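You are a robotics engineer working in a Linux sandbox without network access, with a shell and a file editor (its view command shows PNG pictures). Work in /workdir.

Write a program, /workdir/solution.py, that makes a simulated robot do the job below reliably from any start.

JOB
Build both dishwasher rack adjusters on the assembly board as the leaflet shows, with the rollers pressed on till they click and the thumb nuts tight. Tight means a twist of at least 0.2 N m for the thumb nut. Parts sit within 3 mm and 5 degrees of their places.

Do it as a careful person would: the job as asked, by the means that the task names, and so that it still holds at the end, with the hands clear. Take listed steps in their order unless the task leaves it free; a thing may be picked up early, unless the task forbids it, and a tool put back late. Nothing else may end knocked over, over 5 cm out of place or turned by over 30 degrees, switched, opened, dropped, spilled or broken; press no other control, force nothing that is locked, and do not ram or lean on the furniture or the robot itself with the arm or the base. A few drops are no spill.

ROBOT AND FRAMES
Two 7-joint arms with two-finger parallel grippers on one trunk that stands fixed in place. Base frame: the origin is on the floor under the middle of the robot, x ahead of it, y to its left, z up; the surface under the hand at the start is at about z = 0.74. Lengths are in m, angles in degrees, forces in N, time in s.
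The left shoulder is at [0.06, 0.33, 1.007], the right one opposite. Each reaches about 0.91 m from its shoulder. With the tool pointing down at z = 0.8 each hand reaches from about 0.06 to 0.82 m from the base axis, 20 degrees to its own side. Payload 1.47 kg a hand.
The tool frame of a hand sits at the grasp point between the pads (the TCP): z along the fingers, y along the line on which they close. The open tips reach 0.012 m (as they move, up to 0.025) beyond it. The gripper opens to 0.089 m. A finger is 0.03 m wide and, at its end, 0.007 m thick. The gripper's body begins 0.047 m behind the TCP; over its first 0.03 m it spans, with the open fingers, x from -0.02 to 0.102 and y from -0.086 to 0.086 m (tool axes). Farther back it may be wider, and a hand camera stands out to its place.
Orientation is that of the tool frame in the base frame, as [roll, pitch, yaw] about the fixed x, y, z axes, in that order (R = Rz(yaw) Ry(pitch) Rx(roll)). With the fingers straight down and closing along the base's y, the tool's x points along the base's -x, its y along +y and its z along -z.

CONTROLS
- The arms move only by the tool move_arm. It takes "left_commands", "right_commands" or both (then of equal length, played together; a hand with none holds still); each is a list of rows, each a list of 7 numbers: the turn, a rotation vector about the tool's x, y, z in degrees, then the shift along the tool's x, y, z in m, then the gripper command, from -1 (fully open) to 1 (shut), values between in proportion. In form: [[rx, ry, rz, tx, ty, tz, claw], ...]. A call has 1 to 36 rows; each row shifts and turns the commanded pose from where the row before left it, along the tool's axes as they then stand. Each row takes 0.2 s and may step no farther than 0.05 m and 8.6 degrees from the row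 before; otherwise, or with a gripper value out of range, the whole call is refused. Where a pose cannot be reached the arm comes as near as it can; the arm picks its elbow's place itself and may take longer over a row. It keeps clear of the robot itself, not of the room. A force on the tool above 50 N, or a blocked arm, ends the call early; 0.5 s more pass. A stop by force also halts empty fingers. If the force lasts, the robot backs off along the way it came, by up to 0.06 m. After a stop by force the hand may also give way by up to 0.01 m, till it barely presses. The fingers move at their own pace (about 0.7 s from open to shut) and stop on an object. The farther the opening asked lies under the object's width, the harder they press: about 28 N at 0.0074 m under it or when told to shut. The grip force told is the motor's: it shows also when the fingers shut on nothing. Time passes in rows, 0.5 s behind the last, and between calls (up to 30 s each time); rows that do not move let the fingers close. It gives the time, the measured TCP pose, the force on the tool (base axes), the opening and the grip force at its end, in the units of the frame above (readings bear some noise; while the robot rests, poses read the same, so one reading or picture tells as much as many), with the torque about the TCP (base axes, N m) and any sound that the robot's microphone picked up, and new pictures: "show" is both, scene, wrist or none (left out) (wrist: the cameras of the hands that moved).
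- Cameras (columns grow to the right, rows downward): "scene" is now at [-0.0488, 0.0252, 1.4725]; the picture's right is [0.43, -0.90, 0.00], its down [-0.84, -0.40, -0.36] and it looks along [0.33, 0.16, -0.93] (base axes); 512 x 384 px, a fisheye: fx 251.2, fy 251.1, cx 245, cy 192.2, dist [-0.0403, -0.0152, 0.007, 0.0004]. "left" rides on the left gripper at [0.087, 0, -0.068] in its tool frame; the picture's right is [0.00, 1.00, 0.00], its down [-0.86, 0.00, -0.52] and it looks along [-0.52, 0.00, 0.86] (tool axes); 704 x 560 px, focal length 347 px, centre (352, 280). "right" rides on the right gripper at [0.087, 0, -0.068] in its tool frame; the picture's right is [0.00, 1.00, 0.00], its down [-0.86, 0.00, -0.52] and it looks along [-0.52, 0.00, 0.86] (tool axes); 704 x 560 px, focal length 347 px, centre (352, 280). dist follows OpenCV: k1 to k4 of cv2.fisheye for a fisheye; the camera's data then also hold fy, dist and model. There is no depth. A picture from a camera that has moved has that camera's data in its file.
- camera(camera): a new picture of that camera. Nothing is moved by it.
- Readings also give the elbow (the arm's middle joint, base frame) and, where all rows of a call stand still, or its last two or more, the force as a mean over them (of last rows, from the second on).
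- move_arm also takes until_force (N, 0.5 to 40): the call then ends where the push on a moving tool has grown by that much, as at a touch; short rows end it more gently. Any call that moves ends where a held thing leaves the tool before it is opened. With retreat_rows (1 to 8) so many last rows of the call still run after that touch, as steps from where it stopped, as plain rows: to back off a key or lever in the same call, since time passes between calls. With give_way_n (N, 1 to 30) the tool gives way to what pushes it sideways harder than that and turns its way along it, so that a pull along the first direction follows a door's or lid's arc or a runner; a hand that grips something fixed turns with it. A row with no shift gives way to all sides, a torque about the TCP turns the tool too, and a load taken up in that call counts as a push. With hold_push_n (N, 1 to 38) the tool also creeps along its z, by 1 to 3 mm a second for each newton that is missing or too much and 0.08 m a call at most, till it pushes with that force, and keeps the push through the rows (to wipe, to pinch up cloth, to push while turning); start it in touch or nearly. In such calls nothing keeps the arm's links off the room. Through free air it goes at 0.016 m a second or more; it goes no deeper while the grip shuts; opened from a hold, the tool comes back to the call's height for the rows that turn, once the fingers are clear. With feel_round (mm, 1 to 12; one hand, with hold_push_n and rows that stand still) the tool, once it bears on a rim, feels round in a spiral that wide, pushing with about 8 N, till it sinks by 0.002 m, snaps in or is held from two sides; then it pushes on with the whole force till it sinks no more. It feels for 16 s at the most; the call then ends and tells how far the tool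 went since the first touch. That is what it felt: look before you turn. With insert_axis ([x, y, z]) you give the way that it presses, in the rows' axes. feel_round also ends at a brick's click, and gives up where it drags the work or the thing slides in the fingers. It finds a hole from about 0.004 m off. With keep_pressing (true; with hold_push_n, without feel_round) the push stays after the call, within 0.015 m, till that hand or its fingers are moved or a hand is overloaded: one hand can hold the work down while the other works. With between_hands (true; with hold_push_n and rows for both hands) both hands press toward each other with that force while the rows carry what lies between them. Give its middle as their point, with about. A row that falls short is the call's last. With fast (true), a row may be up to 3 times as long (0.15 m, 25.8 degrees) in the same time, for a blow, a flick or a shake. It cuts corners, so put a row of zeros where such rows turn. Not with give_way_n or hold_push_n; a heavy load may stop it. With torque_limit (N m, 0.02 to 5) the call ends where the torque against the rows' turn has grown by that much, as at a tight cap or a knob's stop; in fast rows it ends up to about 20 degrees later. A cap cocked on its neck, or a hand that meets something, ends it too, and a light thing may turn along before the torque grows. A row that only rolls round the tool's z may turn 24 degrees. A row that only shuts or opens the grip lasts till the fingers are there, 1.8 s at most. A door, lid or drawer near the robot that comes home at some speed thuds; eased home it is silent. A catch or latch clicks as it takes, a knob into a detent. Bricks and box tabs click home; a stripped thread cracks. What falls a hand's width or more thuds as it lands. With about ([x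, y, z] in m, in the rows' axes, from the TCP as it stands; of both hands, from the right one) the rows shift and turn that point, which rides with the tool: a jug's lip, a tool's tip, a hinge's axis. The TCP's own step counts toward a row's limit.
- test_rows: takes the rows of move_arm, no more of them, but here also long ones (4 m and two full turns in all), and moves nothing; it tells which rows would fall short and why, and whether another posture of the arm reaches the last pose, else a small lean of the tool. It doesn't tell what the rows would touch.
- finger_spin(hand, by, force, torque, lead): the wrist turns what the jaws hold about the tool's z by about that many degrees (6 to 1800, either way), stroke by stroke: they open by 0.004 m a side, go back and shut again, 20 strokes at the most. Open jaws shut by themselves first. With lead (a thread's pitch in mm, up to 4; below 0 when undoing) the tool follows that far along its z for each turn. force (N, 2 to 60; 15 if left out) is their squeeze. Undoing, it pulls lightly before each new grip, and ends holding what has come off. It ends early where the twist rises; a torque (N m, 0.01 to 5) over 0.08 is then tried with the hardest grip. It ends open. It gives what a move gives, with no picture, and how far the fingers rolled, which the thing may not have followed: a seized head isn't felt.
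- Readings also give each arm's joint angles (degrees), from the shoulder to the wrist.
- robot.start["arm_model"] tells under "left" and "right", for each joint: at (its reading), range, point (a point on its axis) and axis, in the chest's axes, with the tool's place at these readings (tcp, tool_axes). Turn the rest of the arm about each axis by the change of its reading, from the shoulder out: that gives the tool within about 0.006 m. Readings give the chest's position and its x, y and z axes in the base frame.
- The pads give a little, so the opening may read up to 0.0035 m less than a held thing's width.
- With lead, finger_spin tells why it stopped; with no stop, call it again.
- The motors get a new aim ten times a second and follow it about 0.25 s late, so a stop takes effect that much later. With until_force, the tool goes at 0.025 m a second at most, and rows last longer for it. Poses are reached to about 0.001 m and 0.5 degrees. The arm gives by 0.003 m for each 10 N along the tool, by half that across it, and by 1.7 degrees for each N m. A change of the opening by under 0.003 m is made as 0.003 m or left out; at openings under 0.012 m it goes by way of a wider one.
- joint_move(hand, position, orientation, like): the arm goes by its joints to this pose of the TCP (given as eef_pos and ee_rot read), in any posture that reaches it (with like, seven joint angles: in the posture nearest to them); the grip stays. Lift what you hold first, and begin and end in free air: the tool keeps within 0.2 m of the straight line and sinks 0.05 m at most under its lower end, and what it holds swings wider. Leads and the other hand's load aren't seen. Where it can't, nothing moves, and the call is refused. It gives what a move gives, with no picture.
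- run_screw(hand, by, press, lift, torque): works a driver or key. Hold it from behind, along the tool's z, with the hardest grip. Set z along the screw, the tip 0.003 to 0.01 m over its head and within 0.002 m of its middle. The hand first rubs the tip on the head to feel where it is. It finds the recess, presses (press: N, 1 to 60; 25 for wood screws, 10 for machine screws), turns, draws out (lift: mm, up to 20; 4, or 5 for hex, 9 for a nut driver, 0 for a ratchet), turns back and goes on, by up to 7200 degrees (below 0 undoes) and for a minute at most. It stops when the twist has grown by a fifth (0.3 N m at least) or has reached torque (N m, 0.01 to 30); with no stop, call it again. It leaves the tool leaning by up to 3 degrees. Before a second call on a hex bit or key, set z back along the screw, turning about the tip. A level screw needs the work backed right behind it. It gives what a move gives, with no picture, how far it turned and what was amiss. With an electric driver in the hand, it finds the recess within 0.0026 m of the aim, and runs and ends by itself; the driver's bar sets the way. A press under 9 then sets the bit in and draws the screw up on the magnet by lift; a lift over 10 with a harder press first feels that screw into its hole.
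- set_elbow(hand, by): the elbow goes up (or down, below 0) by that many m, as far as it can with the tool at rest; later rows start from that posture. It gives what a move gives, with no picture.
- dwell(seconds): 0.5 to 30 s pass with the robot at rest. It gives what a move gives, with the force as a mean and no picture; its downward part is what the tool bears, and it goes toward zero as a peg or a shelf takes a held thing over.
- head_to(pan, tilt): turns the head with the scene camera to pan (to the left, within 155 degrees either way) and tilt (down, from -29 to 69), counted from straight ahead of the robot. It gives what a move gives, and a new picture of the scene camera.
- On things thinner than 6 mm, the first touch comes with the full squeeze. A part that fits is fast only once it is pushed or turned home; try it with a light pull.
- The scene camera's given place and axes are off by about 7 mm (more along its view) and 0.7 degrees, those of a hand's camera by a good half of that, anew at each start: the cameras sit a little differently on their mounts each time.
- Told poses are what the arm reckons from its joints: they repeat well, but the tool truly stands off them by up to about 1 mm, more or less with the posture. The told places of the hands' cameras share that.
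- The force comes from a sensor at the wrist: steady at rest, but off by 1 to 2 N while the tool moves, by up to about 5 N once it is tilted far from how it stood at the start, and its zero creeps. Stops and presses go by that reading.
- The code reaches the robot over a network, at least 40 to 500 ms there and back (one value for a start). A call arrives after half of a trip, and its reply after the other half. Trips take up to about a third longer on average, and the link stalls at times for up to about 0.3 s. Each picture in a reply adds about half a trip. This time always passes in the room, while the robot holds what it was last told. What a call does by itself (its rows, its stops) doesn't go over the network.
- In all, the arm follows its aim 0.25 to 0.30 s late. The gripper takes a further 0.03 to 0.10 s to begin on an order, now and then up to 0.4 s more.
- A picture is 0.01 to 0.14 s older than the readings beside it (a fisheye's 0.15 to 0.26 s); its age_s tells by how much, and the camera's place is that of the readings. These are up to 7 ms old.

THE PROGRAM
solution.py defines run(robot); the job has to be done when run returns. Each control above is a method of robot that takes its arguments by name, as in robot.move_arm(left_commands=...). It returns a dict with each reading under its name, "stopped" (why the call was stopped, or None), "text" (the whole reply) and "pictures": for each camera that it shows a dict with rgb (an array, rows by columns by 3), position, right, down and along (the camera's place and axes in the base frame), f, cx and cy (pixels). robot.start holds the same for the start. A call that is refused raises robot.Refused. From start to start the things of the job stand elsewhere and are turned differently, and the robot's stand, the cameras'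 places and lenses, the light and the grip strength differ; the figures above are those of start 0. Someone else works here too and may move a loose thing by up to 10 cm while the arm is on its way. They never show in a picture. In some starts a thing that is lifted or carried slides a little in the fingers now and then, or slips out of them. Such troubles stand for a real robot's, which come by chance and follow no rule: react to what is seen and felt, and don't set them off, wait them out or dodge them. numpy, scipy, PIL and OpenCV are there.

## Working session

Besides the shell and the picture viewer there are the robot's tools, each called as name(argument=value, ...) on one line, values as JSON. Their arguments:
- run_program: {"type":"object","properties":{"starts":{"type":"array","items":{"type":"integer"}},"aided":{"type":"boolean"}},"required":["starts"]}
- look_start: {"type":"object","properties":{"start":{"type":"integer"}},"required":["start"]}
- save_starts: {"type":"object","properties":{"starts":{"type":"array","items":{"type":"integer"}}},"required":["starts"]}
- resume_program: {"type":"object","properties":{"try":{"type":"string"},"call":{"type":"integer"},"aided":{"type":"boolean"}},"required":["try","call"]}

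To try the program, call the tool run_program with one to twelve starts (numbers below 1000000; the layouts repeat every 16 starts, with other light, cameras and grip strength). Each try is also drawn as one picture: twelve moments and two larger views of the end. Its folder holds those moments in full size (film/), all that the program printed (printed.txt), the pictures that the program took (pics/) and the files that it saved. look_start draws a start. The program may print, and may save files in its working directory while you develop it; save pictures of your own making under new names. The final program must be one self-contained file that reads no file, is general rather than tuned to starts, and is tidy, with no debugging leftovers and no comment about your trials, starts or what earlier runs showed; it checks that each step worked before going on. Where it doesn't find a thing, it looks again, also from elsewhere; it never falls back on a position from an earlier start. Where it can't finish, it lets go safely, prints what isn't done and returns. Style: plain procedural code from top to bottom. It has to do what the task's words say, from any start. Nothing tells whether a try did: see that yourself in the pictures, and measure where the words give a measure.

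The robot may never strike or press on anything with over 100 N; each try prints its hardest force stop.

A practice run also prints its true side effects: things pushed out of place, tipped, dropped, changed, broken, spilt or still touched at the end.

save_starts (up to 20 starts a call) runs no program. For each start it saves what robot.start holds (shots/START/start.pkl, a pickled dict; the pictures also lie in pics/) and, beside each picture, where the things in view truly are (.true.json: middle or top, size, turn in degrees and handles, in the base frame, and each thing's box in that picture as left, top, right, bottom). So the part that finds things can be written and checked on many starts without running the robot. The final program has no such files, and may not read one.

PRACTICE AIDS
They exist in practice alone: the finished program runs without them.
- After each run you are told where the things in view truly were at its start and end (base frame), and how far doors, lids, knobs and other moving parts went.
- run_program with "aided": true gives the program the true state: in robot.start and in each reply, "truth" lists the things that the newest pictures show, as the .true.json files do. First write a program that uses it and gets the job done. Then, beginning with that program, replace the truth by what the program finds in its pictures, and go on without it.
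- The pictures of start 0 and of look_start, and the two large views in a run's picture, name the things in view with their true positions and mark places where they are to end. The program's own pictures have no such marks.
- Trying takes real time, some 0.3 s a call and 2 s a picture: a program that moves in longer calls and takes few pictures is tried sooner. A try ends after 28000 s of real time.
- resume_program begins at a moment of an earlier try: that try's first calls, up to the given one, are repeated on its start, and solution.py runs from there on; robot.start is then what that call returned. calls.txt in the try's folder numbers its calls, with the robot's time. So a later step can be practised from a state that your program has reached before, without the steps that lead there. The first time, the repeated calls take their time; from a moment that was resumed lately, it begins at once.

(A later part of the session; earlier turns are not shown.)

```bash
cd /workdir/dev; cat a_geom.py b_fit.py c_move.py
```

```text
"""Builds two dishwasher rack adjusters on the assembly board, step by step as the leaflet shows."""
import itertools

import cv2
import numpy as np
from scipy.optimize import least_squares
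from scipy.spatial import ConvexHull
from scipy.spatial.transform import Rotation

MM = 0.001
UP = np.array([0.0, 0.0, 1.0])


# ---------------------------------------------------------------- frames

def frame(position=(0, 0, 0), turn=(0, 0, 0)):
    """A 4 x 4 pose from a position and a rotation vector in degrees."""
    pose = np.eye(4)
    pose[:3, :3] = Rotation.from_rotvec(turn, degrees=True).as_matrix()
    pose[:3, 3] = position
    return pose


def flat(x, y, z, yaw=0.0):
    return frame((x, y, z), (0, 0, yaw))


def inverse(pose):
    return np.linalg.inv(pose)


def carry(pose, points):
    return np.asarray(points, float) @ pose[:3, :3].T + pose[:3, 3]


def shifted(pose, shift):
    return frame(shift) @ pose


def raised(pose, height):
    return shifted(pose, UP * height)


def turned(pose, turn, centre):
    """The pose turned about a point by a rotation vector in base axes."""
    return frame(centre, turn) @ frame(-np.asarray(centre)) @ pose


def turn_of(pose):
    return Rotation.from_matrix(pose[:3, :3]).as_rotvec(degrees=True)


def wrap(angle):
    return (angle + 180.0) % 360.0 - 180.0


def yaw_of(pose):
    return np.degrees(np.arctan2(pose[1, 0] - pose[0, 1], pose[0, 0] + pose[1, 1]))


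def levelled(pose, like):
    """The pose laid flat at the height of another."""
    return flat(pose[0, 3], pose[1, 3], like[2, 3], yaw_of(pose))


def lean_of(pose):
    return np.degrees(np.arccos(np.clip(pose[2, 2], -1, 1)))


def apart(a, b):
    """Level distance between two poses."""
    return np.linalg.norm(a[:2, 3] - b[:2, 3])


# ---------------------------------------------------------------- shapes of the things (mm)

def block(x0, x1, y0, y1, z0, z1):
    return {"corners": np.array(list(itertools.product((x0, x1), (y0, y1), (z0, z1)))) * MM, "block": True}


def circle(x, y, z, radius, count):
    angle = np.arange(count) * 2 * np.pi / count
    out = np.stack([np.cos(angle), np.sin(angle), 0 * angle], 1)
    return (np.array([x, y, z]) + radius * out) * MM, np.cross(UP, out)


def drum(x, y, z0, z1, r0, r1=None):
    r1 = r0 if r1 is None else r1
    corners = np.vstack([circle(x, y, z0, r0, 16)[0], circle(x, y, z1, r1, 16)[0]])
    return {"corners": corners, "drum": (x, y, z0, z1, r0, r1)}


def stroke(a, b, spacing):
    """Points along a straight edge, with its direction."""
    length = np.linalg.norm(b - a)
    count = max(1, int(length / spacing))
    share = (np.arange(count) + 0.5) / count
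    return a + np.outer(share, b - a), np.tile((b - a) / length, (count, 1))


def depth_outside(shape, points):
    """How far each point lies outside the shape (below 0: inside), in the shape's frame."""
    planes = shape["planes"]
    return np.maximum.reduceat(points @ planes[:, :3].T + planes[:, 3], shape["first"], axis=1).min(1)


def build(solids, holes=(), lines=(), spacing=1.5):
    """A shape: convex solids, the edges that show on them, and lines printed on it."""
    hulls = [ConvexHull(s["corners"]) for s in solids]
    planes = [np.unique(hull.equations.round(7), axis=0) for hull in hulls]
    shape = {"solids": solids, "holes": holes, "planes": np.vstack(planes),
             "first": np.cumsum([0] + [len(p) for p in planes[:-1]]),
             "corners": np.vstack([s["corners"] for s in solids])}
    edges = [(np.zeros((0, 3)), np.zeros((0, 3)))]

    def add_edge(points, along, one, other):
        side = 0.15 * MM * (one - other)
        keep = (depth_outside(shape, points + side) > 0) == (depth_outside(shape, points - side) > 0)
        edges.append((points[keep], along[keep]))

    for solid in solids:
        corners = solid["corners"]
        if "block" in solid:
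            for a, b in itertools.combinations(corners, 2):
                if np.sum(a != b) == 1:
                    outward = np.diag(np.sign(a - corners.mean(0)))[a == b]
                    add_edge(*stroke(a, b, spacing * MM), *outward)
        elif "drum" in solid:
            x, y, z0, z1, r0, r1 = solid["drum"]
            for z, radius, end in ((z0, r0, -UP), (z1, r1, UP)):
                points, along = circle(x, y, z, radius, max(12, int(6.3 * radius / spacing)))
                add_edge(points, along, np.cross(along, UP), end)
    edges += [circle(*hole, max(16, int(6.3 * hole[3] / spacing))) for hole in holes]
    printed = [stroke(np.array(a) * MM, np.array(b) * MM, spacing * MM) for a, b in lines]
    shape["points"] = np.vstack([points for points, _ in edges + printed])
    shape["along"] = np.vstack([along for _, along in edges + printed])
    shape["printed"] = np.arange(len(shape["points"])) >= sum(len(points) for points, _ in edges)
    shape["bounds"] = [(s["corners"].mean(0), np.linalg.norm(s["corners"] - s["corners"].mean(0), axis=1).max() + MM)
                       for s in solids]
    shape["middle"] = np.average([middle for middle, _ in shape["bounds"]], 0, [hull.volume for hull in hulls])
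    shape["height"] = shape["corners"][:, 2].max()
    shape["radius"] = np.linalg.norm(shape["corners"][:, :2], axis=1).max()
    return shape


def joined(pieces):
    """One shape made of (shape, shift) pairs."""
    solids, holes = [], []
    for shape, shift in pieces:
        x, y, z = shift / MM
        holes += [np.add(hole, (x, y, z, 0)) for hole in shape["holes"]]
        solids += [drum(*np.add(solid["drum"], (x, y, z, z, 0, 0))) if "drum" in solid
                   else dict(solid, corners=solid["corners"] + shift) for solid in shape["solids"]]
    return build(solids, holes, spacing=2)


def pin(x, y, z0, z1, radius, chamfer, tip):
    return [drum(x, y, z0, z1 - chamfer, radius), drum(x, y, z1 - chamfer, z1, radius, tip)]


STATIONS = {"left": 78, "right": -78}
AXLES = ((51, 50), (51, -50))
STUDS = ((24.85, -14), (-60.2, -14))
PAWL_PIN = (8.35, -11)
SPRING_POST = (-36.1, -13)
OUTLINE = ((71, 72), (71, -72), (31, -72), (31, -30), (-71, -30), (-71, 30), (31, 30), (31, 72))
BOARD_PINS = [s for middle in STATIONS.values() for y in (-22, 22) for s in pin(53, middle + y, 0, 10, 4, 3, 2)]

SHAPES = {
    "board pins": build(BOARD_PINS),
    "board": build(
        [block(-85.5, 84.5, -160, 160, -20, 0)] + BOARD_PINS,
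        lines=[((a[0], a[1] + middle, 0), (b[0], b[1] + middle, 0)) for middle in STATIONS.values()
               for a, b in zip(OUTLINE, OUTLINE[1:] + OUTLINE[:1])], spacing=3),
    "tray": build([block(-160, 160, -120, -116.5, 0, 10), block(-160, 160, 116.5, 120, 0, 10),
                   block(-160, -156.5, -120, 120, 0, 10), block(156.5, 160, -120, 120, 0, 10)], spacing=5),
    "tray outline": build([block(-160, 160, -120, 120, 9.5, 10)], spacing=5),
    "carrier": build(
        [block(33, 69, -70, 70, 0, 5), block(-69, 33, -28, 28, 0, 5), block(-53.6, 29.6, 22.6, 25.8, 5, 11),
         block(-53.6, -50.6, 4.4, 22.6, 5, 11), block(26.6, 29.6, 4.4, 22.6, 5, 11),
         block(-50.6, -42, 4.4, 7.4, 5, 11), block(18, 26.6, 4.4, 7.4, 5, 11), block(-15.5, -5.5, -20, -17, 5, 11),
         drum(-62.1, 22, 5, 20, 3), drum(34, 20, 5, 20, 3)]
        + pin(*PAWL_PIN, 5, 19, 3, 1, 2) + pin(*SPRING_POST, 5, 23, 3, 0.8, 2.2)
        + [s for at in AXLES for s in [drum(*at, 5, 6, 7)] + pin(*at, 6, 18.2, 3.9, 1.2, 2.7)]
        + [s for at in STUDS for s in [drum(*at, 5, 20, 5.5)] + pin(*at, 20, 36.2, 3, 1, 2)],
        holes=[(53, 22, 5, 4.5), (53, -22, 5, 4.5)], spacing=2),
    "roller": build([drum(0, 0, 1.2, 8, 15.2, 12.3), drum(0, 0, 8, 15.6, 12.3, 15.1)], spacing=1),
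    "slider": build([block(-38, 38, -7, 7, 0, 14)]
                    + [block(x - 3, x + 3, -11.5, -7, 0, 14) for x in (-21, -7, 7, 21)]),
    "pawl": build([drum(0, 0, 0, 14, 7), block(-22.7, -3, -4, 4, 0, 14),
                   block(-22.2, -17.5, 4, 17.3, 0, 14)], holes=[(0, 0, 14, 3.5)], spacing=1),
    "spring": build([drum(0, 0, 0.5, 11, 5.8)], holes=[(0, 0, 11, 4.4)], spacing=0.7),
    "button": build([drum(0, 0, 0, 2.5, 10), drum(0, 0, 2.5, 16.6, 7.8, 7.1)], spacing=1),
    "cover": build([block(-53, 53, -28, 28, 0, 4), block(-31.4, 31.4, 9.2, 20.8, 4, 16)],
                   holes=[(41, -14, 4, 3.8), (-44.2, -14, 4, 3.8), (-20.2, -13, 4, 8.8)]),
    "nut": build([drum(0, 0, 0, 3, 8), drum(0, 0, 3, 15, 5.8), drum(0, 0, 15, 24, 12.9)],
                 holes=[(0, 0, 24, 3.2)], spacing=1),
}


def tip_depth(opening):
    """How far the finger tips reach beyond the TCP: the fingers swing on links."""
    return np.sqrt(0.055 ** 2 - (opening / 2 - 0.0089) ** 2) - 0.030


def fingers(opening):
    """The two fingers and their links as a shape in the tool's frame."""
    half, tip = opening / 2 / MM, tip_depth(opening) / MM
    sections = (((15.5, half, half + 7.5, tip), (15.5, half, half + 13, tip - 42)),
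                ((17, half + 5, half + 20, tip - 37), (19, half, half + 28, tip - 48), (20, 0, 66, -60)))
    return build([{"corners": np.array([(sx * x, side * y, z) for x, y0, y1, z in cuts
                                        for y in (y0, y1) for sx in (-1, 1)]) * MM}
                  for cuts in sections for side in (-1, 1)])


# ---------------------------------------------------------------- fitting shapes to pictures

def project(view, points):
    local = (points - view["camera"][:3, 3]) @ view["camera"][:3, :3]
    return local[..., :2] / np.maximum(local[..., 2:], 0.01) * view["f"] + view["centre"]


def on_level(view, pixels, z):
    """Where the rays through these pixels meet the level z."""
    slope = (np.asarray(pixels, float) - view["centre"]) / view["f"]
    rays = np.concatenate([slope, np.ones_like(slope[..., :1])], -1) @ view["camera"][:3, :3].T
    eye = view["camera"][:3, 3]
    return eye + rays * ((z - eye[2]) / np.minimum(rays[..., 2:], -0.05))


def sample(image, pixels):
    pixels = pixels.astype(np.float32)
    return cv2.remap(image, pixels[..., 0], pixels[..., 1], cv2.INTER_LINEAR, borderMode=cv2.BORDER_REPLICATE)


def hidden(shape, pose, points, eye, slack):
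    """Which points the shape hides from the eye, with its faces moved outward by slack."""
    back = inverse(pose)
    points, eye = carry(back, points), carry(back, eye)
    rays = (points - eye) / np.linalg.norm(points - eye, axis=1, keepdims=True)
    behind = np.zeros(len(points), bool)
    for planes, (middle, radius) in zip(np.split(shape["planes"], shape["first"][1:]), shape["bounds"]):
        near = np.flatnonzero(~behind & ((rays @ (middle - eye)) ** 2 > (middle - eye) @ (middle - eye) - radius ** 2))
        at_point = points[near] @ planes[:, :3].T + planes[:, 3] - slack
        slope = planes[:, :3] @ eye + planes[:, 3] - slack - at_point
        crossing = -at_point / np.where(np.abs(slope) < 1e-12, 1e-12, slope)
        enter = crossing.max(1, where=slope <= -1e-12, initial=0.0)
        behind[near] = enter < crossing.min(1, where=slope > -1e-12, initial=1.0)
    return behind


def visible_edges(view, shape, pose, others, margin=6):
    """The edge points that show in the picture: their places on the shape, pixels, normals and kind."""
    eye = view["camera"][:3, 3]
    local_eye = carry(inverse(pose), eye)
    edges = [(shape["points"], shape["along"])]
    for solid in shape["solids"]:
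        if "drum" in solid and solid["drum"][3] - solid["drum"][2] >= 2.5:
            x, y, z0, z1, r0, r1 = np.array(solid["drum"]) * MM
            toward = local_eye[:2] - (x, y)
            radius_at_eye = r0 + (r1 - r0) * (local_eye[2] - z0) / (z1 - z0)
            if abs(radius_at_eye) < 0.8 * np.linalg.norm(toward):
                for side in (-1, 1):
                    angle = np.arctan2(toward[1], toward[0]) + side * np.arccos(radius_at_eye / np.linalg.norm(toward))
                    out = np.array([np.cos(angle), np.sin(angle), 0])
                    edges.append(stroke((x, y, z0) + r0 * out, (x, y, z1) + r1 * out, 1.2 * MM))
    points = np.vstack([p for p, _ in edges])
    along = np.vstack([a for _, a in edges])
    printed = np.pad(shape["printed"], (0, len(points) - len(shape["printed"])))
    world = carry(pose, points)
    pixels = project(view, world)
    step = project(view, carry(pose, points + along * 0.2 * MM)) - pixels
    normals = step[:, ::-1] * (1, -1) / (np.linalg.norm(step, axis=1, keepdims=True) + 1e-9)
    keep = np.flatnonzero(((pixels > margin) & (pixels + margin < view["rgb"].shape[1::-1])).all(1))
    blockers = [(shape, pose, -0.12 * MM), (view["fingers"], view["tool"], 0.3 * MM)]
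    for blocker, place, slack in blockers + [(s, p, 0.3 * MM) for s, p in others]:
        if len(keep):
            keep = keep[~hidden(blocker, place, world[keep], eye, slack)]
    return points[keep], pixels[keep], normals[keep], printed[keep]


def edge_strength(view, pixels, normals, printed, reach):
    """Offsets along the normals, and how strongly an edge (or a dark printed line) shows at each."""
    offsets = np.arange(-np.ceil(reach) - 2, np.ceil(reach) + 2.1, 0.5)
    spots = pixels[:, None] + offsets[None, :, None] * normals[:, None]
    sideways = (normals[:, ::-1] * (1, -1))[:, None]
    colours = sum(sample(view["smooth"], spots + k * sideways) for k in (-1, 0, 1)) / 3
    step = np.linalg.norm(colours[:, 5:-3] - colours[:, 3:-5], axis=2)
    grey = colours.sum(2)
    line = np.maximum(grey[:, 8:] + grey[:, :-8] - 2 * grey[:, 4:-4], 0) / 4
    return offsets[4:-4], np.where(printed[:, None], line, step)


def match_edges(view, shape, pose, others, reach):
    """Pairs each visible edge point with the nearest clear edge in the picture."""
    points, pixels, normals, printed = visible_edges(view, shape, pose, others)
    if len(points) == 0:
        return points, pixels, normals, np.zeros(0)
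    offsets, strength = edge_strength(view, pixels, normals, printed, reach + 1)
    inner = strength[:, 1:-1]
    peaks = np.where((inner >= strength[:, :-2]) & (inner > strength[:, 2:]), inner, 0)
    best = np.argmax(np.sqrt(peaks) * np.exp(-0.7 * (offsets[1:-1] / reach) ** 2), axis=1) + 1
    rows = np.arange(len(points))
    before, top, after = (strength[rows, best + k] for k in (-1, 0, 1))
    fraction = np.clip((after - before) / np.maximum(2 * (2 * top - before - after), 1e-6), -0.5, 0.5)
    found = pixels + normals * (offsets[best] + 0.5 * fraction)[:, None]
    return points, found, normals, np.clip((peaks[rows, best - 1] - 3) / 15, 0, 1)


def fit(views, shape, pose, spread, others=(), reach=5.0, axes=np.eye(4), pivot=None):
    """Moves the shape onto its edges in the pictures.

    spread tells how far it may be off: three shifts (mm) and three turns (degrees) in the given axes.
    Returns the pose and the share of its visible edges that the pictures bear out.
    """
    base = frame(carry(pose, shape["middle"]) if pivot is None else pivot)
    base[:3, :3] = axes[:3, :3]
    local, scale = inverse(base) @ pose, np.array(spread, float) * ([MM] * 3 + [1] * 3)

    def placed(change):
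        return base @ frame(*np.split(change * scale, 2)) @ local

    def misfit(change):
        moved = placed(change)
        return np.concatenate([((project(view, carry(moved, points)) - found) * normals).sum(1)
                               for view, (points, found, normals, _) in zip(views, matches)])

    change = np.zeros(6)
    for width in np.geomspace(reach, 1.5, 5):
        matches = [match_edges(view, shape, placed(change), others, width) for view in views]
        weight = np.concatenate([match[3] for match in matches])
        if len(weight) < 12:
            return pose, 0.0
        for narrowing in (1.0, 0.6, 0.35):
            error = misfit(change)
            slopes = np.stack([misfit(change + step) - error for step in np.eye(6) * 0.01], 1) / 0.01
            trust = 0.5 * weight / (1 + (error / (width * narrowing)) ** 2) ** 2
            change -= np.linalg.solve(slopes.T * trust @ slopes + np.eye(6), slopes.T * trust @ error + change)
    return placed(change), np.mean((np.abs(misfit(change)) < 1.0) & (weight > 0.15))


def best_fit(views, shape, guesses, spread, others=(), reach=5.0, **options):
    """The best borne out of the fits from several first guesses."""
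    return max((fit(views, shape, guess, spread, others, reach, **options) for guess in guesses),
               key=lambda result: result[1])


# ---------------------------------------------------------------- moving the arms

HANDS = ("left", "right")
SIDE = {"left": 1, "right": -1}
OPEN = 0.0887
REACH = 0.634
REST_JOINTS = [-55, 40, 60, 105, -50, 55, 40]
WRIST_BENT = 10.0
SAFE = 0.87
REST_HEIGHT = 0.93
ARMS = {}
WORLD = {}


def tool_pose(position, yaw=0.0, tilt=0.0):
    """Fingers down and the camera on the far side; tilt leans the fingers away from the robot."""
    return frame(position, (0, 0, yaw)) @ frame(turn=(0, -tilt, 0)) @ frame(turn=(180, 0, 0))


def spare_reach(hand, pose):
    """How much farther the arm could stretch at this tool pose."""
    axis = pose[:3, 2]
    arm = pose[:3, 3] - 0.247 * axis - (0.06, 0.33 * SIDE[hand], 1.007)
    along = arm @ axis
    return REACH - np.hypot(along, np.linalg.norm(arm - along * axis) - 0.076)


def within_reach(hand, pose):
    """The pose, drawn toward the shoulder as far as the arm needs."""
    while spare_reach(hand, pose) < 0.005:
        inward = np.array([0.06, 0.33 * SIDE[hand], pose[2, 3]]) - pose[:3, 3]
        pose = shifted(pose, 0.004 * inward / np.linalg.norm(inward))
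    return pose


def take_readings(reply):
    for hand, arm in ARMS.items():
        arm["pose"] = frame(reply[hand + "_eef_pos"])
        arm["pose"][:3, :3] = Rotation.from_euler("xyz", reply[hand + "_ee_rot"], degrees=True).as_matrix()
        arm["force"] = np.array(reply.get(hand + "_mean force", reply[hand + "_ft_force"]))
        arm["moment"] = np.array(reply[hand + "_moment"])
        arm["opening"] = reply[hand + "_grip_width"]
        arm["grip"] = reply[hand + "_grasp_force"]
        arm["joints"] = reply[hand + "_joint angles"]
    WORLD["heard"] += str(reply.get("heard", ""))
    return reply


def between(start, end, step, turn):
    """Evenly spaced poses from start to end, the end included."""
    shift, rotation = end[:3, 3] - start[:3, 3], turn_of(end @ inverse(start))
    count = max(1, int(np.ceil(max(np.linalg.norm(shift) / step, np.linalg.norm(rotation) / turn))))
    return [shifted(turned(start, rotation * k / count, start[:3, 3]), shift * k / count)
            for k in range(1, count + 1)]


def mismatch(a, b):
    """How far two poses differ, with half a degree counted as a millimetre."""
    change = inverse(a) @ b
    return np.hypot(np.linalg.norm(change[:3, 3]), 2 * MM * np.linalg.norm(turn_of(change)))


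def move(robot, hand, goals, opening=None, step=0.04, turn=8.0, still=0, **options):
    """Leads the tool through the poses; returns the last reply, which tells why it stopped early."""
    arm = ARMS[hand]
    if opening is not None:
        arm["claw"] = float(np.clip(1 - 2 * opening / OPEN, -1, 1))
    path = [arm["aim"]]
    for goal in goals:
        path += between(path[-1], goal, step, turn)
    path += [path[-1]] * still
    for first in range(1, len(path), 36):
        rows, aim = [], arm["aim"]
        for pose in path[first:first + 36]:
            change = inverse(aim) @ pose
            rotation, shift = turn_of(change).round(1), change[:3, 3].round(4)
            rows.append([*rotation.tolist(), *shift.tolist(), arm["claw"]])
            aim = aim @ frame(shift, rotation)
        reply = take_readings(robot.move_arm(**{hand + "_commands": rows}, **options))
        if reply["stopped"]:
            passed = [pose for pair in zip(path[first - 1:first + 35], path[first:]) for pose in between(*pair, 0.0002, 0.5)]
            aim = min(passed, key=lambda pose: mismatch(pose, arm["pose"]))
        astray = mismatch(aim, arm["pose"]) > 0.005 and np.linalg.norm(arm["force"]) < 4
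        arm["aim"] = arm["pose"] if astray else aim
        if reply["stopped"] or astray:
            break
    return reply


def rest(robot, hand, rows=1):
    return move(robot, hand, [], still=rows)


def set_opening(robot, hand, opening):
    return move(robot, hand, [], opening=opening, still=1)


def circles(pose, radii):
    """Poses a sixth of a turn apart on level circles round a pose."""
    return [shifted(pose, carry(flat(0, 0, 0, 60 * k), (radius, 0, 0))) for k, radius in enumerate(radii)]


def aim_for(hand, goal):
    """What to ask of the arm so that it comes to the goal, going by how far it has lately stood off its aim."""
    return ARMS[hand]["offset"] @ goal


def note_offset(hand, weight):
    arm = ARMS[hand]
    expected = aim_for(hand, arm["pose"])
    better = turned(expected, weight * turn_of(arm["aim"] @ inverse(expected)), expected[:3, 3])
    arm["offset"] = shifted(better, weight * (arm["aim"][:3, 3] - expected[:3, 3])) @ inverse(arm["pose"])


def steer(robot, hand, goal, tolerance=0.6 * MM, tries=3):
    """Brings the tool to the goal by its readings; the joints stick a little, so these are averaged."""
    arm = ARMS[hand]
    for count in range(tries):
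        note_offset(hand, 1 / (count + 1))
        move(robot, hand, [aim_for(hand, goal)], step=0.01, still=1)
        trace("  steer", (goal[:3, 3] - arm["pose"][:3, 3]) / MM, turn_of(goal @ inverse(arm["pose"])))
        if mismatch(goal, arm["pose"]) < 1.5 * tolerance:
            break
    note_offset(hand, 1 / (count + 2))


def aloft(hand, pose, height):
    return within_reach(hand, raised(pose, max(0.0, height - pose[2, 3])))


def arrived(hand, goal):
    return mismatch(goal, ARMS[hand]["pose"]) < 0.008


def travel(robot, hand, goal, opening=None):
    """Takes the empty hand up, across, and down to the goal; the arm changes its posture where that is in the way."""
    arm = ARMS[hand]
    for stuck in (False, True):
        if stuck or arm["joints"][5] < WRIST_BENT:
            move(robot, hand, [aloft(hand, arm["aim"], REST_HEIGHT)])
            take_posture(robot, hand)
        if opening is not None and arm["aim"][2, 3] < SAFE - 0.002:
            move(robot, hand, [aloft(hand, arm["aim"], SAFE)])
        path = [aloft(hand, arm["aim"], SAFE), aloft(hand, goal, SAFE), goal]
        if move(robot, hand, path, opening=opening, still=3)["stopped"] or arrived(hand, goal):
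            return
        trace("## not arrived", mismatch(goal, arm["pose"]), arm["joints"])


def rest_pose(hand):
    return tool_pose((0.58, WORLD["middle"] + 0.33 * SIDE[hand], REST_HEIGHT), 0, 10)


def take_posture(robot, hand):
    """Brings the arm to its rest pose with the elbow out and every joint well inside its range."""
    arm = ARMS[hand]
    goal = rest_pose(hand)
    for _ in range(3):
        try:
            angles = Rotation.from_matrix(goal[:3, :3]).as_euler("xyz", degrees=True)
            take_readings(robot.joint_move(hand=hand, position=goal[:3, 3].tolist(), orientation=angles.tolist(),
                                           like=REST_JOINTS))
            arm["aim"] = arm["pose"]
            if apart(arm["pose"], goal) < 0.01:
                return
        except robot.Refused as refusal:
            print("joint move refused:", refusal)
        halfway = (goal[:3, 3] - arm["aim"][:3, 3]) * (0.7, 0.7, 0) + 0.03 * UP
        move(robot, hand, [turned(shifted(arm["aim"], halfway), (0, 0, -20), arm["aim"][:3, 3] + halfway)])
    raise RuntimeError("the %s arm can't take its working posture" % hand)


def go_home(robot, hand):
    travel(robot, hand, rest_pose(hand))
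    take_posture(robot, hand)


def told_camera(picture):
    pose = frame(picture["position"])
    pose[:3, :3] = Rotation.from_matrix(np.stack([picture[k] for k in ("right", "down", "along")], 1)).as_matrix()
    return pose


def look(robot, hand):
    """A picture of the hand's camera with its corrected place, less the strip where the gripper's body may show."""
    arm = ARMS[hand]
    picture = robot.camera(camera=hand)["pictures"][hand]
    told = told_camera(picture)
    rgb = picture["rgb"][:len(picture["rgb"]) * 9 // 10]
    smooth = cv2.GaussianBlur(rgb.astype(np.float32), (0, 0), 0.7)
    return {"rgb": rgb, "smooth": smooth, "hsv": cv2.cvtColor(smooth / 255, cv2.COLOR_RGB2HSV),
            "f": picture["f"], "centre": np.array([picture["cx"], picture["cy"]]),
            "told": told, "camera": told @ arm["correction"], "tool": told @ inverse(arm["mount"]),
            "fingers": fingers(arm["opening"])}


def viewpoint(hand, target, distance, yaw=0.0, tilt=20.0):
    """A reachable tool pose from which the camera sees the target clear of the fingers."""
    pose = tool_pose((0, 0, 0), yaw, tilt)
    camera = pose @ ARMS[hand]["mount"]
    return within_reach(hand, shifted(pose, np.asarray(target) - carry(camera, (0, -0.15 * distance, distance))))
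```

```bash
cd /workdir/dev; cat d_see.py e_setup.py f_grasp.py
```

```text
# ---------------------------------------------------------------- finding things in pictures

# Ranges of hue (degrees), saturation and value.
COLOURS = {
    "board": [(28, 60, 0.15, 0.68, 0.55, 1)],
    "tray": [(75, 198, 0.15, 1, 0, 1)],
    "carrier": [(0, 360, 0, 0.15, 0.2, 1), (195, 420, 0, 0.28, 0.15, 1)],
    "cover": [(203, 240, 0.3, 1, 0.2, 1)],
    "slider": [(44, 68, 0.62, 1, 0.3, 1), (36, 68, 0.74, 1, 0.3, 1), (52, 68, 0.4, 1, 0.8, 1)],
    "pawl": [(340, 371, 0.45, 1, 0.2, 1)],
    "roller": [(0, 360, 0, 0.12, 0.75, 1), (0, 360, 0, 0.2, 0.55, 1)],
    "nut": [(12, 42, 0.72, 1, 0.4, 1), (14, 36, 0.55, 1, 0.9, 1), (14, 44, 0.33, 1, 0.85, 1)],
    "button": [(0, 360, 0, 1, 0, 0.14), (0, 360, 0, 0.3, 0, 0.33)],
    "spring": [(0, 360, 0, 0.12, 0.15, 1), (0, 360, 0, 0.24, 0.15, 1)],
}
KINDS = ("carrier", "cover", "slider", "pawl", "roller", "nut", "button", "spring")
ROUND = ("roller", "nut", "button", "spring")
DIRECTIONS = 12
BORDER = 200


def colour_mask(view, ranges):
    """Which pixels have a colour within these ranges."""
    hue, saturation, value = np.moveaxis(view["hsv"], 2, 0)
    mask = np.zeros(hue.shape, bool)
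    for h0, h1, s0, s1, v0, v1 in ranges:
        mask |= ((hue - h0) % 360 <= h1 - h0) & (saturation >= s0) & (saturation <= s1) & (value >= v0) & (value <= v1)
    square = np.ones((3, 3), np.uint8)
    mask = cv2.morphologyEx(mask.astype(np.uint8), cv2.MORPH_CLOSE, square, iterations=2)
    return cv2.morphologyEx(mask, cv2.MORPH_OPEN, square)


def silhouette(view, things):
    """The pixels that these (shape, pose) pairs cover."""
    mask = np.zeros(view["rgb"].shape[:2], np.uint8)
    for shape, pose in things:
        for solid in shape["solids"]:
            pixels = np.clip(project(view, carry(pose, solid["corners"])), -3000, 3000)
            cv2.fillConvexPoly(mask, cv2.convexHull(np.round(pixels * 8).astype(np.int32)), 1, shift=3)
    return mask


def finger_mask(view, margin):
    return cv2.dilate(silhouette(view, [(view["fingers"], view["tool"])]), np.ones((2 * margin + 1,) * 2, np.uint8))


def edge_maps(view, cell):
    """For each direction, how clearly an edge faces that way in each cell; middling where nothing can be seen."""
    known = view.setdefault("edges", {})
    if not known:
        gx, gy = (cv2.Sobel(view["smooth"], -1, *order, scale=1 / 8) for order in ((1, 0), (0, 1)))
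        xx, xy, yy = (np.einsum("ijk,ijk->ij", *pair) for pair in ((gx, gx), (gx, gy), (gy, gy)))
        angles = np.arange(DIRECTIONS, dtype=np.float32) * np.float32(np.pi / DIRECTIONS)
        strength = np.stack([np.sqrt(np.abs(c * c * xx + 2 * c * s * xy + s * s * yy))
                             for c, s in zip(np.cos(angles), np.sin(angles))])
        maps = np.clip((strength - 3) / 15, 0, 1) * (strength > 0.95 * strength.max(0))
        maps[:, finger_mask(view, 3) > 0] = 0.4
        known[1] = np.pad(maps, ((0, 0), (BORDER, BORDER), (BORDER, BORDER)), constant_values=0.4)
    if cell not in known:
        known[cell] = [cv2.dilate(m, np.ones((2 * cell - 1,) * 2, np.uint8))[::cell, ::cell].copy() for m in known[1]]
    return known[cell]


def slide_over(view, shape, poses, point, span):
    """Slides the shape's edges over the picture, up to span from the point: (score, pose) for each of the poses."""
    pixels_per_metre = view["f"] / np.linalg.norm(point - view["camera"][:3, 3])
    cell = int(np.clip(shape["radius"] * pixels_per_metre / 25, 1, 5))
    reach = int(min(span * pixels_per_metre, 90) / cell) + 1
    maps = edge_maps(view, cell)
    open_view = dict(view, tool=raised(view["tool"], 10.0))
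    results = []
    for pose in poses:
        _, pixels, normals, _ = visible_edges(open_view, shape, pose, (), margin=-90)
        facing = np.round(np.arctan2(normals[:, 1], normals[:, 0]) / np.pi * DIRECTIONS).astype(int) % DIRECTIONS
        corners = np.round((pixels + BORDER) / cell).astype(int) - reach
        total = np.zeros((2 * reach + 1,) * 2, np.float32)
        for direction, (column, row) in zip(facing, corners):
            total += maps[direction][row:row + 2 * reach + 1, column:column + 2 * reach + 1]
        _, score, _, at = cv2.minMaxLoc(cv2.blur(total, (2, 2)))
        moved = on_level(view, project(view, point) + (np.array(at) - 0.5 - reach) * cell, point[2])
        results.append((score / max(len(pixels), 1), shifted(pose, moved - point)))
    return sorted(results, key=lambda result: -result[0]), cell


def shown_share(view, shape, pose, others=()):
    """How much of the shape's outline is in the picture and not behind something."""
    whole = visible_edges(dict(view, tool=raised(view["tool"], 10.0)), shape, pose, (), margin=-1000)[0]
    return len(visible_edges(view, shape, pose, others)[0]) / max(len(whole), 1)


def blobs(view, kind, others):
    """Patches of the kind's colour: first by each of its ranges alone, then by more and more of them together."""
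    free = (1 - finger_mask(view, 4)) * (1 - silhouette(view, others))
    ranges = COLOURS[kind]
    for chosen in [[one] for one in ranges] + [ranges[:count + 1] for count in range(1, len(ranges))]:
        labels = cv2.connectedComponents(colour_mask(view, chosen) * free)[1]
        for label in np.flatnonzero(np.bincount(labels.ravel())[1:] > 40) + 1:
            yield labels == label


def over(kind, pose, point, margin=0.0):
    """Whether the point lies over the board or tray at this pose."""
    return np.all(np.abs(carry(inverse(pose), point)[:2]) < SHAPES[kind]["corners"].max(0)[:2] + margin)


def overlap(one, other):
    return np.sum(one & other) / max(np.sum(one | other), 1)


def spot(view, kind, tray, others):
    """The parts of this kind that the picture shows upright on the tray."""
    shape = SHAPES[kind]
    middle = shape["middle"]
    yaws = (0,) if kind in ROUND else range(0, 360, 6)
    found = []
    for blob in blobs(view, kind, others):
        for _ in range(2):
            blob &= silhouette(view, [(shape, pose) for pose in found]) == 0
            if blob.sum() < 40:
                break
            point = on_level(view, np.argwhere(blob).mean(0)[::-1], tray[2, 3] + middle[2])
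            if not over("tray", tray, point, 0.015):
                break
            poses = [flat(*point, yaw) @ frame(-middle) for yaw in yaws]
            area = max(silhouette(view, [(shape, poses[0])]).sum(), 1)
            if not 0.12 < blob.sum() / area < 3:
                break
            guesses, cell = slide_over(view, shape, poses, point, min(1.2 * shape["radius"], 0.03))
            distinct = []
            for score, pose in guesses:
                if score > max(0.42, 0.8 * guesses[0][0]) and all(
                        abs(wrap(yaw_of(pose) - yaw_of(other))) > 15 for other in distinct):
                    distinct.append(pose)
            spread = (4, 4, 0.3, 0.05, 0.05, 0.01 if kind in ROUND else 4)
            fits = [fit([view], shape, pose, spread, others, reach=2 + 1.5 * cell) for pose in distinct[:4]]
            pose, support = max(fits, default=(poses[0], 0.0),
                                key=lambda result: result[1] + overlap(blob, silhouette(view, [(shape, result[0])])))
            if (support < 0.6 or shown_share(view, shape, pose, others) < 0.6
                    or np.sum(blob * silhouette(view, [(shape, pose)])) < 0.12 * area
                    or any(apart(pose, other) < shape["radius"] for other in found)):
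                break
            found.append(pose)
    return found


# ---------------------------------------------------------------- the board, the trays and the loose parts

BOARD_THICKNESS = 0.020
TRAY_FLOOR = 0.004


def find_slab(views, kind, z, y_range):
    """The best place for the board or a tray on a map of the desk, and how well it fits (0 to 1)."""
    cell, half = 0.003, SHAPES[kind]["corners"].max(0)[:2]
    xs, ys = np.arange(0.3, 1.1, cell), np.arange(-0.9, 0.9, cell)
    grid = np.stack([*np.meshgrid(xs, ys, indexing="ij"), np.full((len(xs), len(ys)), z)], -1)
    votes = np.zeros(grid.shape[:2], np.float32)
    for view in views:
        seen = 1.0 - finger_mask(view, 12)
        seen[[0, -1]] = seen[:, [0, -1]] = 0
        votes += sample(((colour_mask(view, COLOURS[kind]) * 2.0 - 1) * seen).astype(np.float32), project(view, grid))
    votes = np.clip(votes, -1, 1)
    span = np.arange(-0.24, 0.2401, cell)
    across = np.stack(np.meshgrid(span, span, indexing="ij"), -1)
    best = (-1.0, None)
    for yaw in range(-30, 31, 2):
        outside = (np.abs(across @ flat(0, 0, 0, yaw)[:2, :2]) - half).max(-1)
        pattern = np.select([outside < -0.02, outside < 0, outside < 0.015], [0.3, 1.0, -1.0]).astype(np.float32)
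        score = cv2.filter2D(votes, -1, pattern / np.abs(pattern).sum(), borderType=cv2.BORDER_CONSTANT)
        score[:, (ys < y_range[0]) | (ys > y_range[1])] = -1
        row, column = np.unravel_index(score.argmax(), score.shape)
        if score[row, column] > best[0]:
            best = (score[row, column], flat(xs[row], ys[column], z, yaw))
    return best[1], best[0]


def look_at(robot, hand, target, distance, yaw=0.0, tilt=20.0):
    travel(robot, hand, viewpoint(hand, target, distance, yaw, tilt), OPEN)
    return look(robot, hand)


def find_board(robot):
    """Looks from more and more places till the board stands out."""
    views = []
    for y in (0.17, 0.0, 0.4):
        for hand in HANDS:
            views.append(look_at(robot, hand, (0.68, y * SIDE[hand], WORLD["desk"]), 0.34))
            travel(robot, hand, rest_pose(hand))
        board, score = find_slab(views, "board", WORLD["desk"] + BOARD_THICKNESS, (-0.5, 0.5))
        trace("board", board[:3, 3], yaw_of(board), score)
        if score > 0.55:
            return board
    raise RuntimeError("the assembly board is not to be seen")


def calibrate(robot, hand, board):
    """Finds how the hand's camera truly sits, and the board as this arm reckons it, from the printed outlines."""
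    arm, shape = ARMS[hand], SHAPES["board"]
    target = carry(board, (-0.01, 0.07 * SIDE[hand], 0))
    for distance in (0.19, 0.23, 0.17):
        matches = []
        for yaw, tilt in ((75, 5), (0, 38), (0, 0), (-75, 5), (-20, 22)):
            view = look_at(robot, hand, target, distance, yaw * SIDE[hand], tilt)
            guesses = [shifted(board, depth * view["camera"][:3, 2]) for depth in (-0.012, 0, 0.012)]
            guesses = [fit([view], shape, guess, (6, 6, 6, 0.4, 0.4, 2), reach=16)[0] for guess in guesses]
            pose, support = best_fit([view], shape, guesses, (3, 3, 3, 0.5, 0.5, 1))
            trace("calibration view", hand, support, pose[:3, 3], turn_of(pose), arm["joints"])
            if support > 0.55:
                matches.append((view, *match_edges(view, shape, pose, (), 1.5)))
        if len(matches) < 4:
            continue

        def unpack(values):
            return frame(values[:3] * MM, values[3:6]), board @ flat(*values[6:9] * MM, values[9])

        def misfit(values):
            correction, pose = unpack(values)
            errors = [values[:6] / ([10] * 3 + [1] * 3), values[10:]]
            for (view, points, found, normals, weight), slop in zip(matches, values[10:].reshape(-1, 6)):
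                camera = view["told"] @ frame(slop[:3] * 0.15 * MM, slop[3:] * 0.03) @ correction
                error = ((project(dict(view, camera=camera), carry(pose, points)) - found) * normals).sum(1)
                errors.append(np.arcsinh(error * weight * 2) / 2)
            return np.concatenate(errors)

        result = least_squares(misfit, np.zeros(10 + 6 * len(matches)), x_scale="jac")
        trace("calibration", hand, result.x[:10], np.abs(result.x[10:]).max(), np.median(np.abs(result.fun)))
        if np.median(np.abs(result.fun)) < 0.55:
            arm["correction"], arm["board"] = unpack(result.x)
            WORLD["desk"] = arm["board"][2, 3] - BOARD_THICKNESS
            return
    raise RuntimeError("the %s camera can't make out the board's outlines" % hand)


def find_tray(robot, hand):
    """Finds the tray on this hand's side of the board."""
    arm, views = ARMS[hand], []
    y = arm["board"][1, 3]
    for x, aside in ((0.0, 0.31), (-0.1, 0.25), (0.0, 0.45)):
        views.append(look_at(robot, hand, carry(arm["board"], (x, aside * SIDE[hand], 0)), 0.29, tilt=20))
        tray, score = find_slab(views, "tray", WORLD["desk"] + TRAY_FLOOR, sorted((y, y + SIDE[hand])))
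        patch = cv2.GaussianBlur(colour_mask(views[-1], COLOURS["tray"]) * np.float32(255), (0, 0), 1.0)
        tray, support = fit([dict(views[-1], smooth=np.dstack([patch] * 3))], SHAPES["tray outline"], tray,
                            (6, 6, 0.01, 0.01, 0.01, 3), reach=14)
        trace("tray", hand, tray[:3, 3], yaw_of(tray), score, support)
        if score > 0.3 and support > 0.45:
            arm["tray"] = tray
            return
    raise RuntimeError("the %s tray is not to be seen" % hand)


def ground(hand, point):
    """The height of the board, the tray's floor or the desk at this point."""
    places = [("board", ARMS[hand]["board"])] + [("tray", arm["tray"]) for arm in ARMS.values()]
    return max([WORLD["desk"]] + [pose[2, 3] for kind, pose in places if over(kind, pose, point)])


def shapes_of(parts):
    return [(SHAPES[kind], pose) for kind, pose in parts]


def note_parts(view, parts, hand, kinds):
    """The list of loose parts, brought up to date by the picture, with any new ones of these kinds on the tray."""
    tray, kept = ARMS[hand]["tray"], []
    for kind, pose in parts:
        others = shapes_of(part for part in parts if part[1] is not pose)
        if shown_share(view, SHAPES[kind], pose, others) > 0.75:
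            spread = (2, 2, 0.1, 0.05, 0.05, 0.01 if kind in ROUND else 2)
            seen, support = fit([view], SHAPES[kind], pose, spread, others)
            if support < 0.4:
                trace("gone", kind, support)
                continue
            pose = levelled(seen, pose)
        kept.append((kind, pose))
    for kind in kinds:
        for pose in spot(view, kind, tray, shapes_of(kept)):
            if all(depth_outside(shape, carry(inverse(place), carry(pose, [UP * 0.002])))[0] > 0.002
                   for shape, place in shapes_of(kept)):
                kept.append((kind, levelled(pose, tray)))
    return kept


def survey(robot, hand):
    """Looks the tray over, from further sides while a part that is still needed is missing."""
    arm = ARMS[hand]
    arm["loose"] = []
    for number, (x, y, yaw) in enumerate(((0.07, 0, 0), (-0.10, 0, 0), (-0.01, 0, 0), (0.09, 0.06, 50),
                                          (-0.09, 0.06, 50), (-0.09, -0.06, -50), (0.09, -0.06, -50))):
        view = look_at(robot, hand, carry(arm["tray"], (x, y, 0)), 0.22, yaw, 22 if x > 0 else 10)
        arm["loose"] = note_parts(view, arm["loose"], hand, [kind for kind in KINDS if kind in arm["needed"]])
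        kinds = [kind for kind, _ in arm["loose"]]
        if number > 0 and all(kinds.count(kind) >= arm["needed"].count(kind) for kind in KINDS):
            break
    trace("survey", hand, number, [(k, *np.round(p[:2, 3], 4).tolist(), round(yaw_of(p))) for k, p in arm["loose"]])


# ---------------------------------------------------------------- taking and carrying a part

# Where the pads hold each kind (mm): the point between them, the width there, the heights at which the fingers may
# end, the height over its seat at which the part is let go, and the height at which it meets its pin or channel.
GRIPS = {
    "carrier": {"at": (28.5, -14), "width": 11, "lows": (12,), "drop": 0, "entry": 10},
    "roller": {"at": (0, 0), "width": 30.2, "lows": (1, 9), "drop": 1.5, "entry": 12},
    "slider": {"at": (0, -2.3), "width": 18.4, "lows": (7.2,), "drop": 0, "entry": 6},
    "pawl": {"at": (0, 0), "width": 14, "lows": (6.5,), "drop": 8.5, "entry": 14},
    "spring": {"at": (0, 0), "width": 11.6, "lows": (4,), "drop": 11.5, "entry": 18},
    "button": {"at": (0, 0), "width": 15.2, "lows": (5, 9), "drop": 0, "entry": 7},
    "cover": {"at": (-2, 15), "width": 11.6, "lows": (5.5,), "drop": 0, "entry": 16},
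    "nut": {"at": (0, 0), "width": 25.8, "lows": (14.5,), "drop": 6.5, "entry": 12},
}
CRAMPED = 9.0


def standing(hand):
    """The board and all that has been built on it, as (kind, pose)."""
    parts = [("board", ARMS[hand]["board"])]
    for arm in ARMS.values():
        parts += [(kind, arm["station"] @ seat) for kind, seat in arm["built"]]
    return parts


def obstacles(hand, but=None):
    """All known things on the desk, as (kind, pose)."""
    return standing(hand) + [part for arm in ARMS.values() for part in [("tray", arm["tray"])] + arm["loose"]
                             if part[1] is not but]


def columns(parts, near, within=0.06):
    """The solids of these parts that rise above a point near it, each drawn down to the desk, as one shape."""
    planes = [np.array([[0, 0, 1, 1 - WORLD["desk"]]])]
    for shape, pose in shapes_of(parts):
        for solid in shape["solids"]:
            corners = carry(pose, solid["corners"])
            gap = np.maximum(corners.min(0) - near, near - corners.max(0))[:2]
            if gap.max() < within and corners[:, 2].max() > near[2] + 0.2 * MM:
                hull = ConvexHull(np.vstack([corners, corners * (1, 1, 0)]))
                planes.append(np.unique(hull.equations.round(6), axis=0))
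    return {"planes": np.vstack(planes), "first": np.cumsum([0] + [len(p) for p in planes[:-1]])}


def finger_points(opening, length=48):
    x, back, out, side = (grid.ravel() for grid in np.meshgrid(
        np.linspace(-15.5, 15.5, 11), (0, 3, 7, 12, 19, 28, 37, 48), (0, 0.5, 1), (-1, 1)))
    thickness = np.interp(back, (0, 36, 37, 48), (7.5, 12.2, 20, 28))
    points = np.stack([x * MM, side * (opening / 2 + out * thickness * MM), tip_depth(opening) - back * MM], 1)
    return points[((back == 0) | (out == 1) | (np.abs(x) > 15)) & (back <= length)]


def clearance(shape, tool, opening):
    """How far the fingers and the lower side of the gripper's body keep off the shape."""
    body = [(x, y, z) for x, z in ((-0.02, -0.047), (-0.02, -0.062), (-0.03, -0.08)) for y in np.linspace(-0.086, 0.086, 13)]
    return depth_outside(shape, carry(tool, np.vstack([finger_points(opening), body]))).min()


def pinch_pose(point, width, yaw, tilt, rise=2.5 * MM, lead=15.5 * MM):
    """The tool pose at which the pads close on the vertical through this point, their lowest corner at its height.

    That corner stays behind the point by lead, or by less where the tilted tips would gain more than rise till there.
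    """
    lead = min(lead, max(rise / np.tan(np.radians(tilt) + 1e-6), 5 * MM))
    pose = tool_pose((0, 0, 0), yaw, tilt)
    return shifted(pose, point - carry(pose, (-0.0155, 0, tip_depth(width))) - carry(flat(0, 0, 0, yaw), (lead, 0, 0)))


def yaw_of_tool(tool):
    return np.degrees(np.arctan2(tool[0, 1], -tool[1, 1]))


def reach_cost(hand, tool):
    spare = min(spare_reach(hand, raised(tool, height)) for height in (0, 0.04))
    if spare < 0.004 or abs(yaw_of_tool(tool)) > 135:
        return np.inf
    return (yaw_of_tool(tool) / 100) ** 2 + max(0, 1 - spare / 0.02)


def rate_stance(hand, tool, width, around, gaps):
    """The cost of the fingers standing at this pose, the pose, and the best opening that frees the part there."""
    cost = reach_cost(hand, tool)
    if cost == np.inf:
        return cost, tool, width
    shut = clearance(around, tool, width)
    room, opening = max((min(shut, clearance(around, tool, width + 2 * gap), gap + 0.0015), width + 2 * gap)
                        for gap in np.array(gaps) * MM)
    return cost + max(0, 3.5 - room / MM) ** 2 / 4 + CRAMPED * (room < 0), tool, min(opening, OPEN)


def plan_grasp(hand, kind, part, seat):
    """The best way to hold this part so that the arm reaches it and its seat and the fingers have room at both."""
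    grip, things = GRIPS[kind], obstacles(hand, part)
    width = grip["width"] * MM
    ends = [(part, columns(things, part[:3, 3], 0.08), (2, 3.5, 5)),
            (raised(seat, grip["drop"] * MM), columns(things, seat[:3, 3], 0.08), (2, 3) if width > 0.0125 else (6,))]
    best = {"cost": np.inf, "cramped": True, "part": part}
    for low, tilt in itertools.product(grip["lows"], (10, 15, 5, 20, 0, 25, 30, 35)):
        cost = abs(tilt - (0 if kind == "nut" else 10)) / 12 + grip["lows"].index(low)
        if cost >= best["cost"]:
            continue
        stances = []
        for pose, around, gaps in ends:
            point = carry(pose, np.array([*grip["at"], low]) * MM)
            stances.append(min((rate_stance(hand, pinch_pose(point, width, yaw, tilt), width, around, gaps)
                                for yaw in (range(-90, 91, 10) if kind in ROUND else [yaw_of(pose)])),
                               key=lambda rated: rated[0]))
        pick, place = stances
        if cost + pick[0] + place[0] < best["cost"]:
            best.update(cost=cost + pick[0] + place[0], cramped=pick[0] > CRAMPED, low=low,
                        pick=pick[1], open=pick[2], place=place[1], free=place[2])
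    trace("plan", kind, best["cost"], best["cramped"], *([best["low"], 180 - lean_of(best["pick"]), yaw_of_tool(best["pick"]), yaw_of_tool(best["place"]), best["open"], best["free"]] if "pick" in best else []))
    return best


def lower(robot, hand, goal, force=3.0, step=0.0012):
    """Goes down to the goal unless something is in the way; returns the height at which it ended or touched."""
    arm = ARMS[hand]
    reply = move(robot, hand, [aim_for(hand, goal)], step=step, until_force=force)
    height = arm["pose"][2, 3] - goal[2, 3]
    trace("lower", bool(reply["stopped"]), (arm["pose"][:3, 3] - goal[:3, 3]) / MM, arm["force"], sounds(reply))
    if reply["stopped"]:
        rest(robot, hand)
        arm["aim"] = raised(arm["aim"], aim_for(hand, arm["pose"])[2, 3] - arm["aim"][2, 3])
    return height


def lift(robot, hand, height):
    return move(robot, hand, [raised(ARMS[hand]["aim"], height)], step=0.01)


def let_go(robot, hand, opening, height=0.035):
    set_opening(robot, hand, min(opening, OPEN))
    lift(robot, hand, height)


def close_on(robot, hand, pick, opening, height, slack):
    """Comes down from this height and shuts the fingers, unless they are stopped more than slack too high."""
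    above = raised(pick, height)
    move(robot, hand, [above], opening=opening, still=2)
    steer(robot, hand, above, 0.8 * MM, 2)
    if not arrived(hand, above) or lower(robot, hand, pick, step=0.002) > slack:
        return False
    set_opening(robot, hand, 0.0)
    trace("shut", ARMS[hand]["opening"], ARMS[hand]["grip"], ARMS[hand]["force"], ARMS[hand]["joints"])
    return not empty(hand)


def empty(hand):
    return ARMS[hand]["opening"] < 0.005


def holds(hand, kind):
    return -0.004 < ARMS[hand]["opening"] - GRIPS[kind]["width"] * MM < 0.002


def haul(robot, hand, kind, grip, goal):
    """Carries the part that sits in the hand at this pose to the goal, a little above all that lies on the way."""
    arm = ARMS[hand]
    load = np.vstack([carry(grip, SHAPES[kind]["corners"]), finger_points(arm["opening"], 0)])
    points = np.vstack([carry(pose, shape["points"]) for shape, pose in shapes_of(obstacles(hand))])
    path, height = [], arm["aim"][2, 3]
    for pose in [arm["aim"]] + between(arm["aim"], goal, 0.03, 8):
        spots = carry(pose, load)
        near = np.all((points > spots.min(0) - 0.035) & (points < spots.max(0) + 0.035), axis=1, where=[True, True, False])
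        floor = max(points[near, 2].max(initial=0) + 0.012, WORLD["desk"] + 0.042)
        height = max(height, pose[2, 3] + floor - spots[:, 2].min())
        path.append(within_reach(hand, raised(pose, height - pose[2, 3])))
    move(robot, hand, [raised(arm["aim"], min(0.015, path[0][2, 3] - arm["aim"][2, 3]))], step=0.005, still=1)
    for goals in (path, [goal]):
        if not empty(hand):
            move(robot, hand, goals, step=0.03, still=2)
    trace("hauled", kind, arm["opening"], arm["force"])
```

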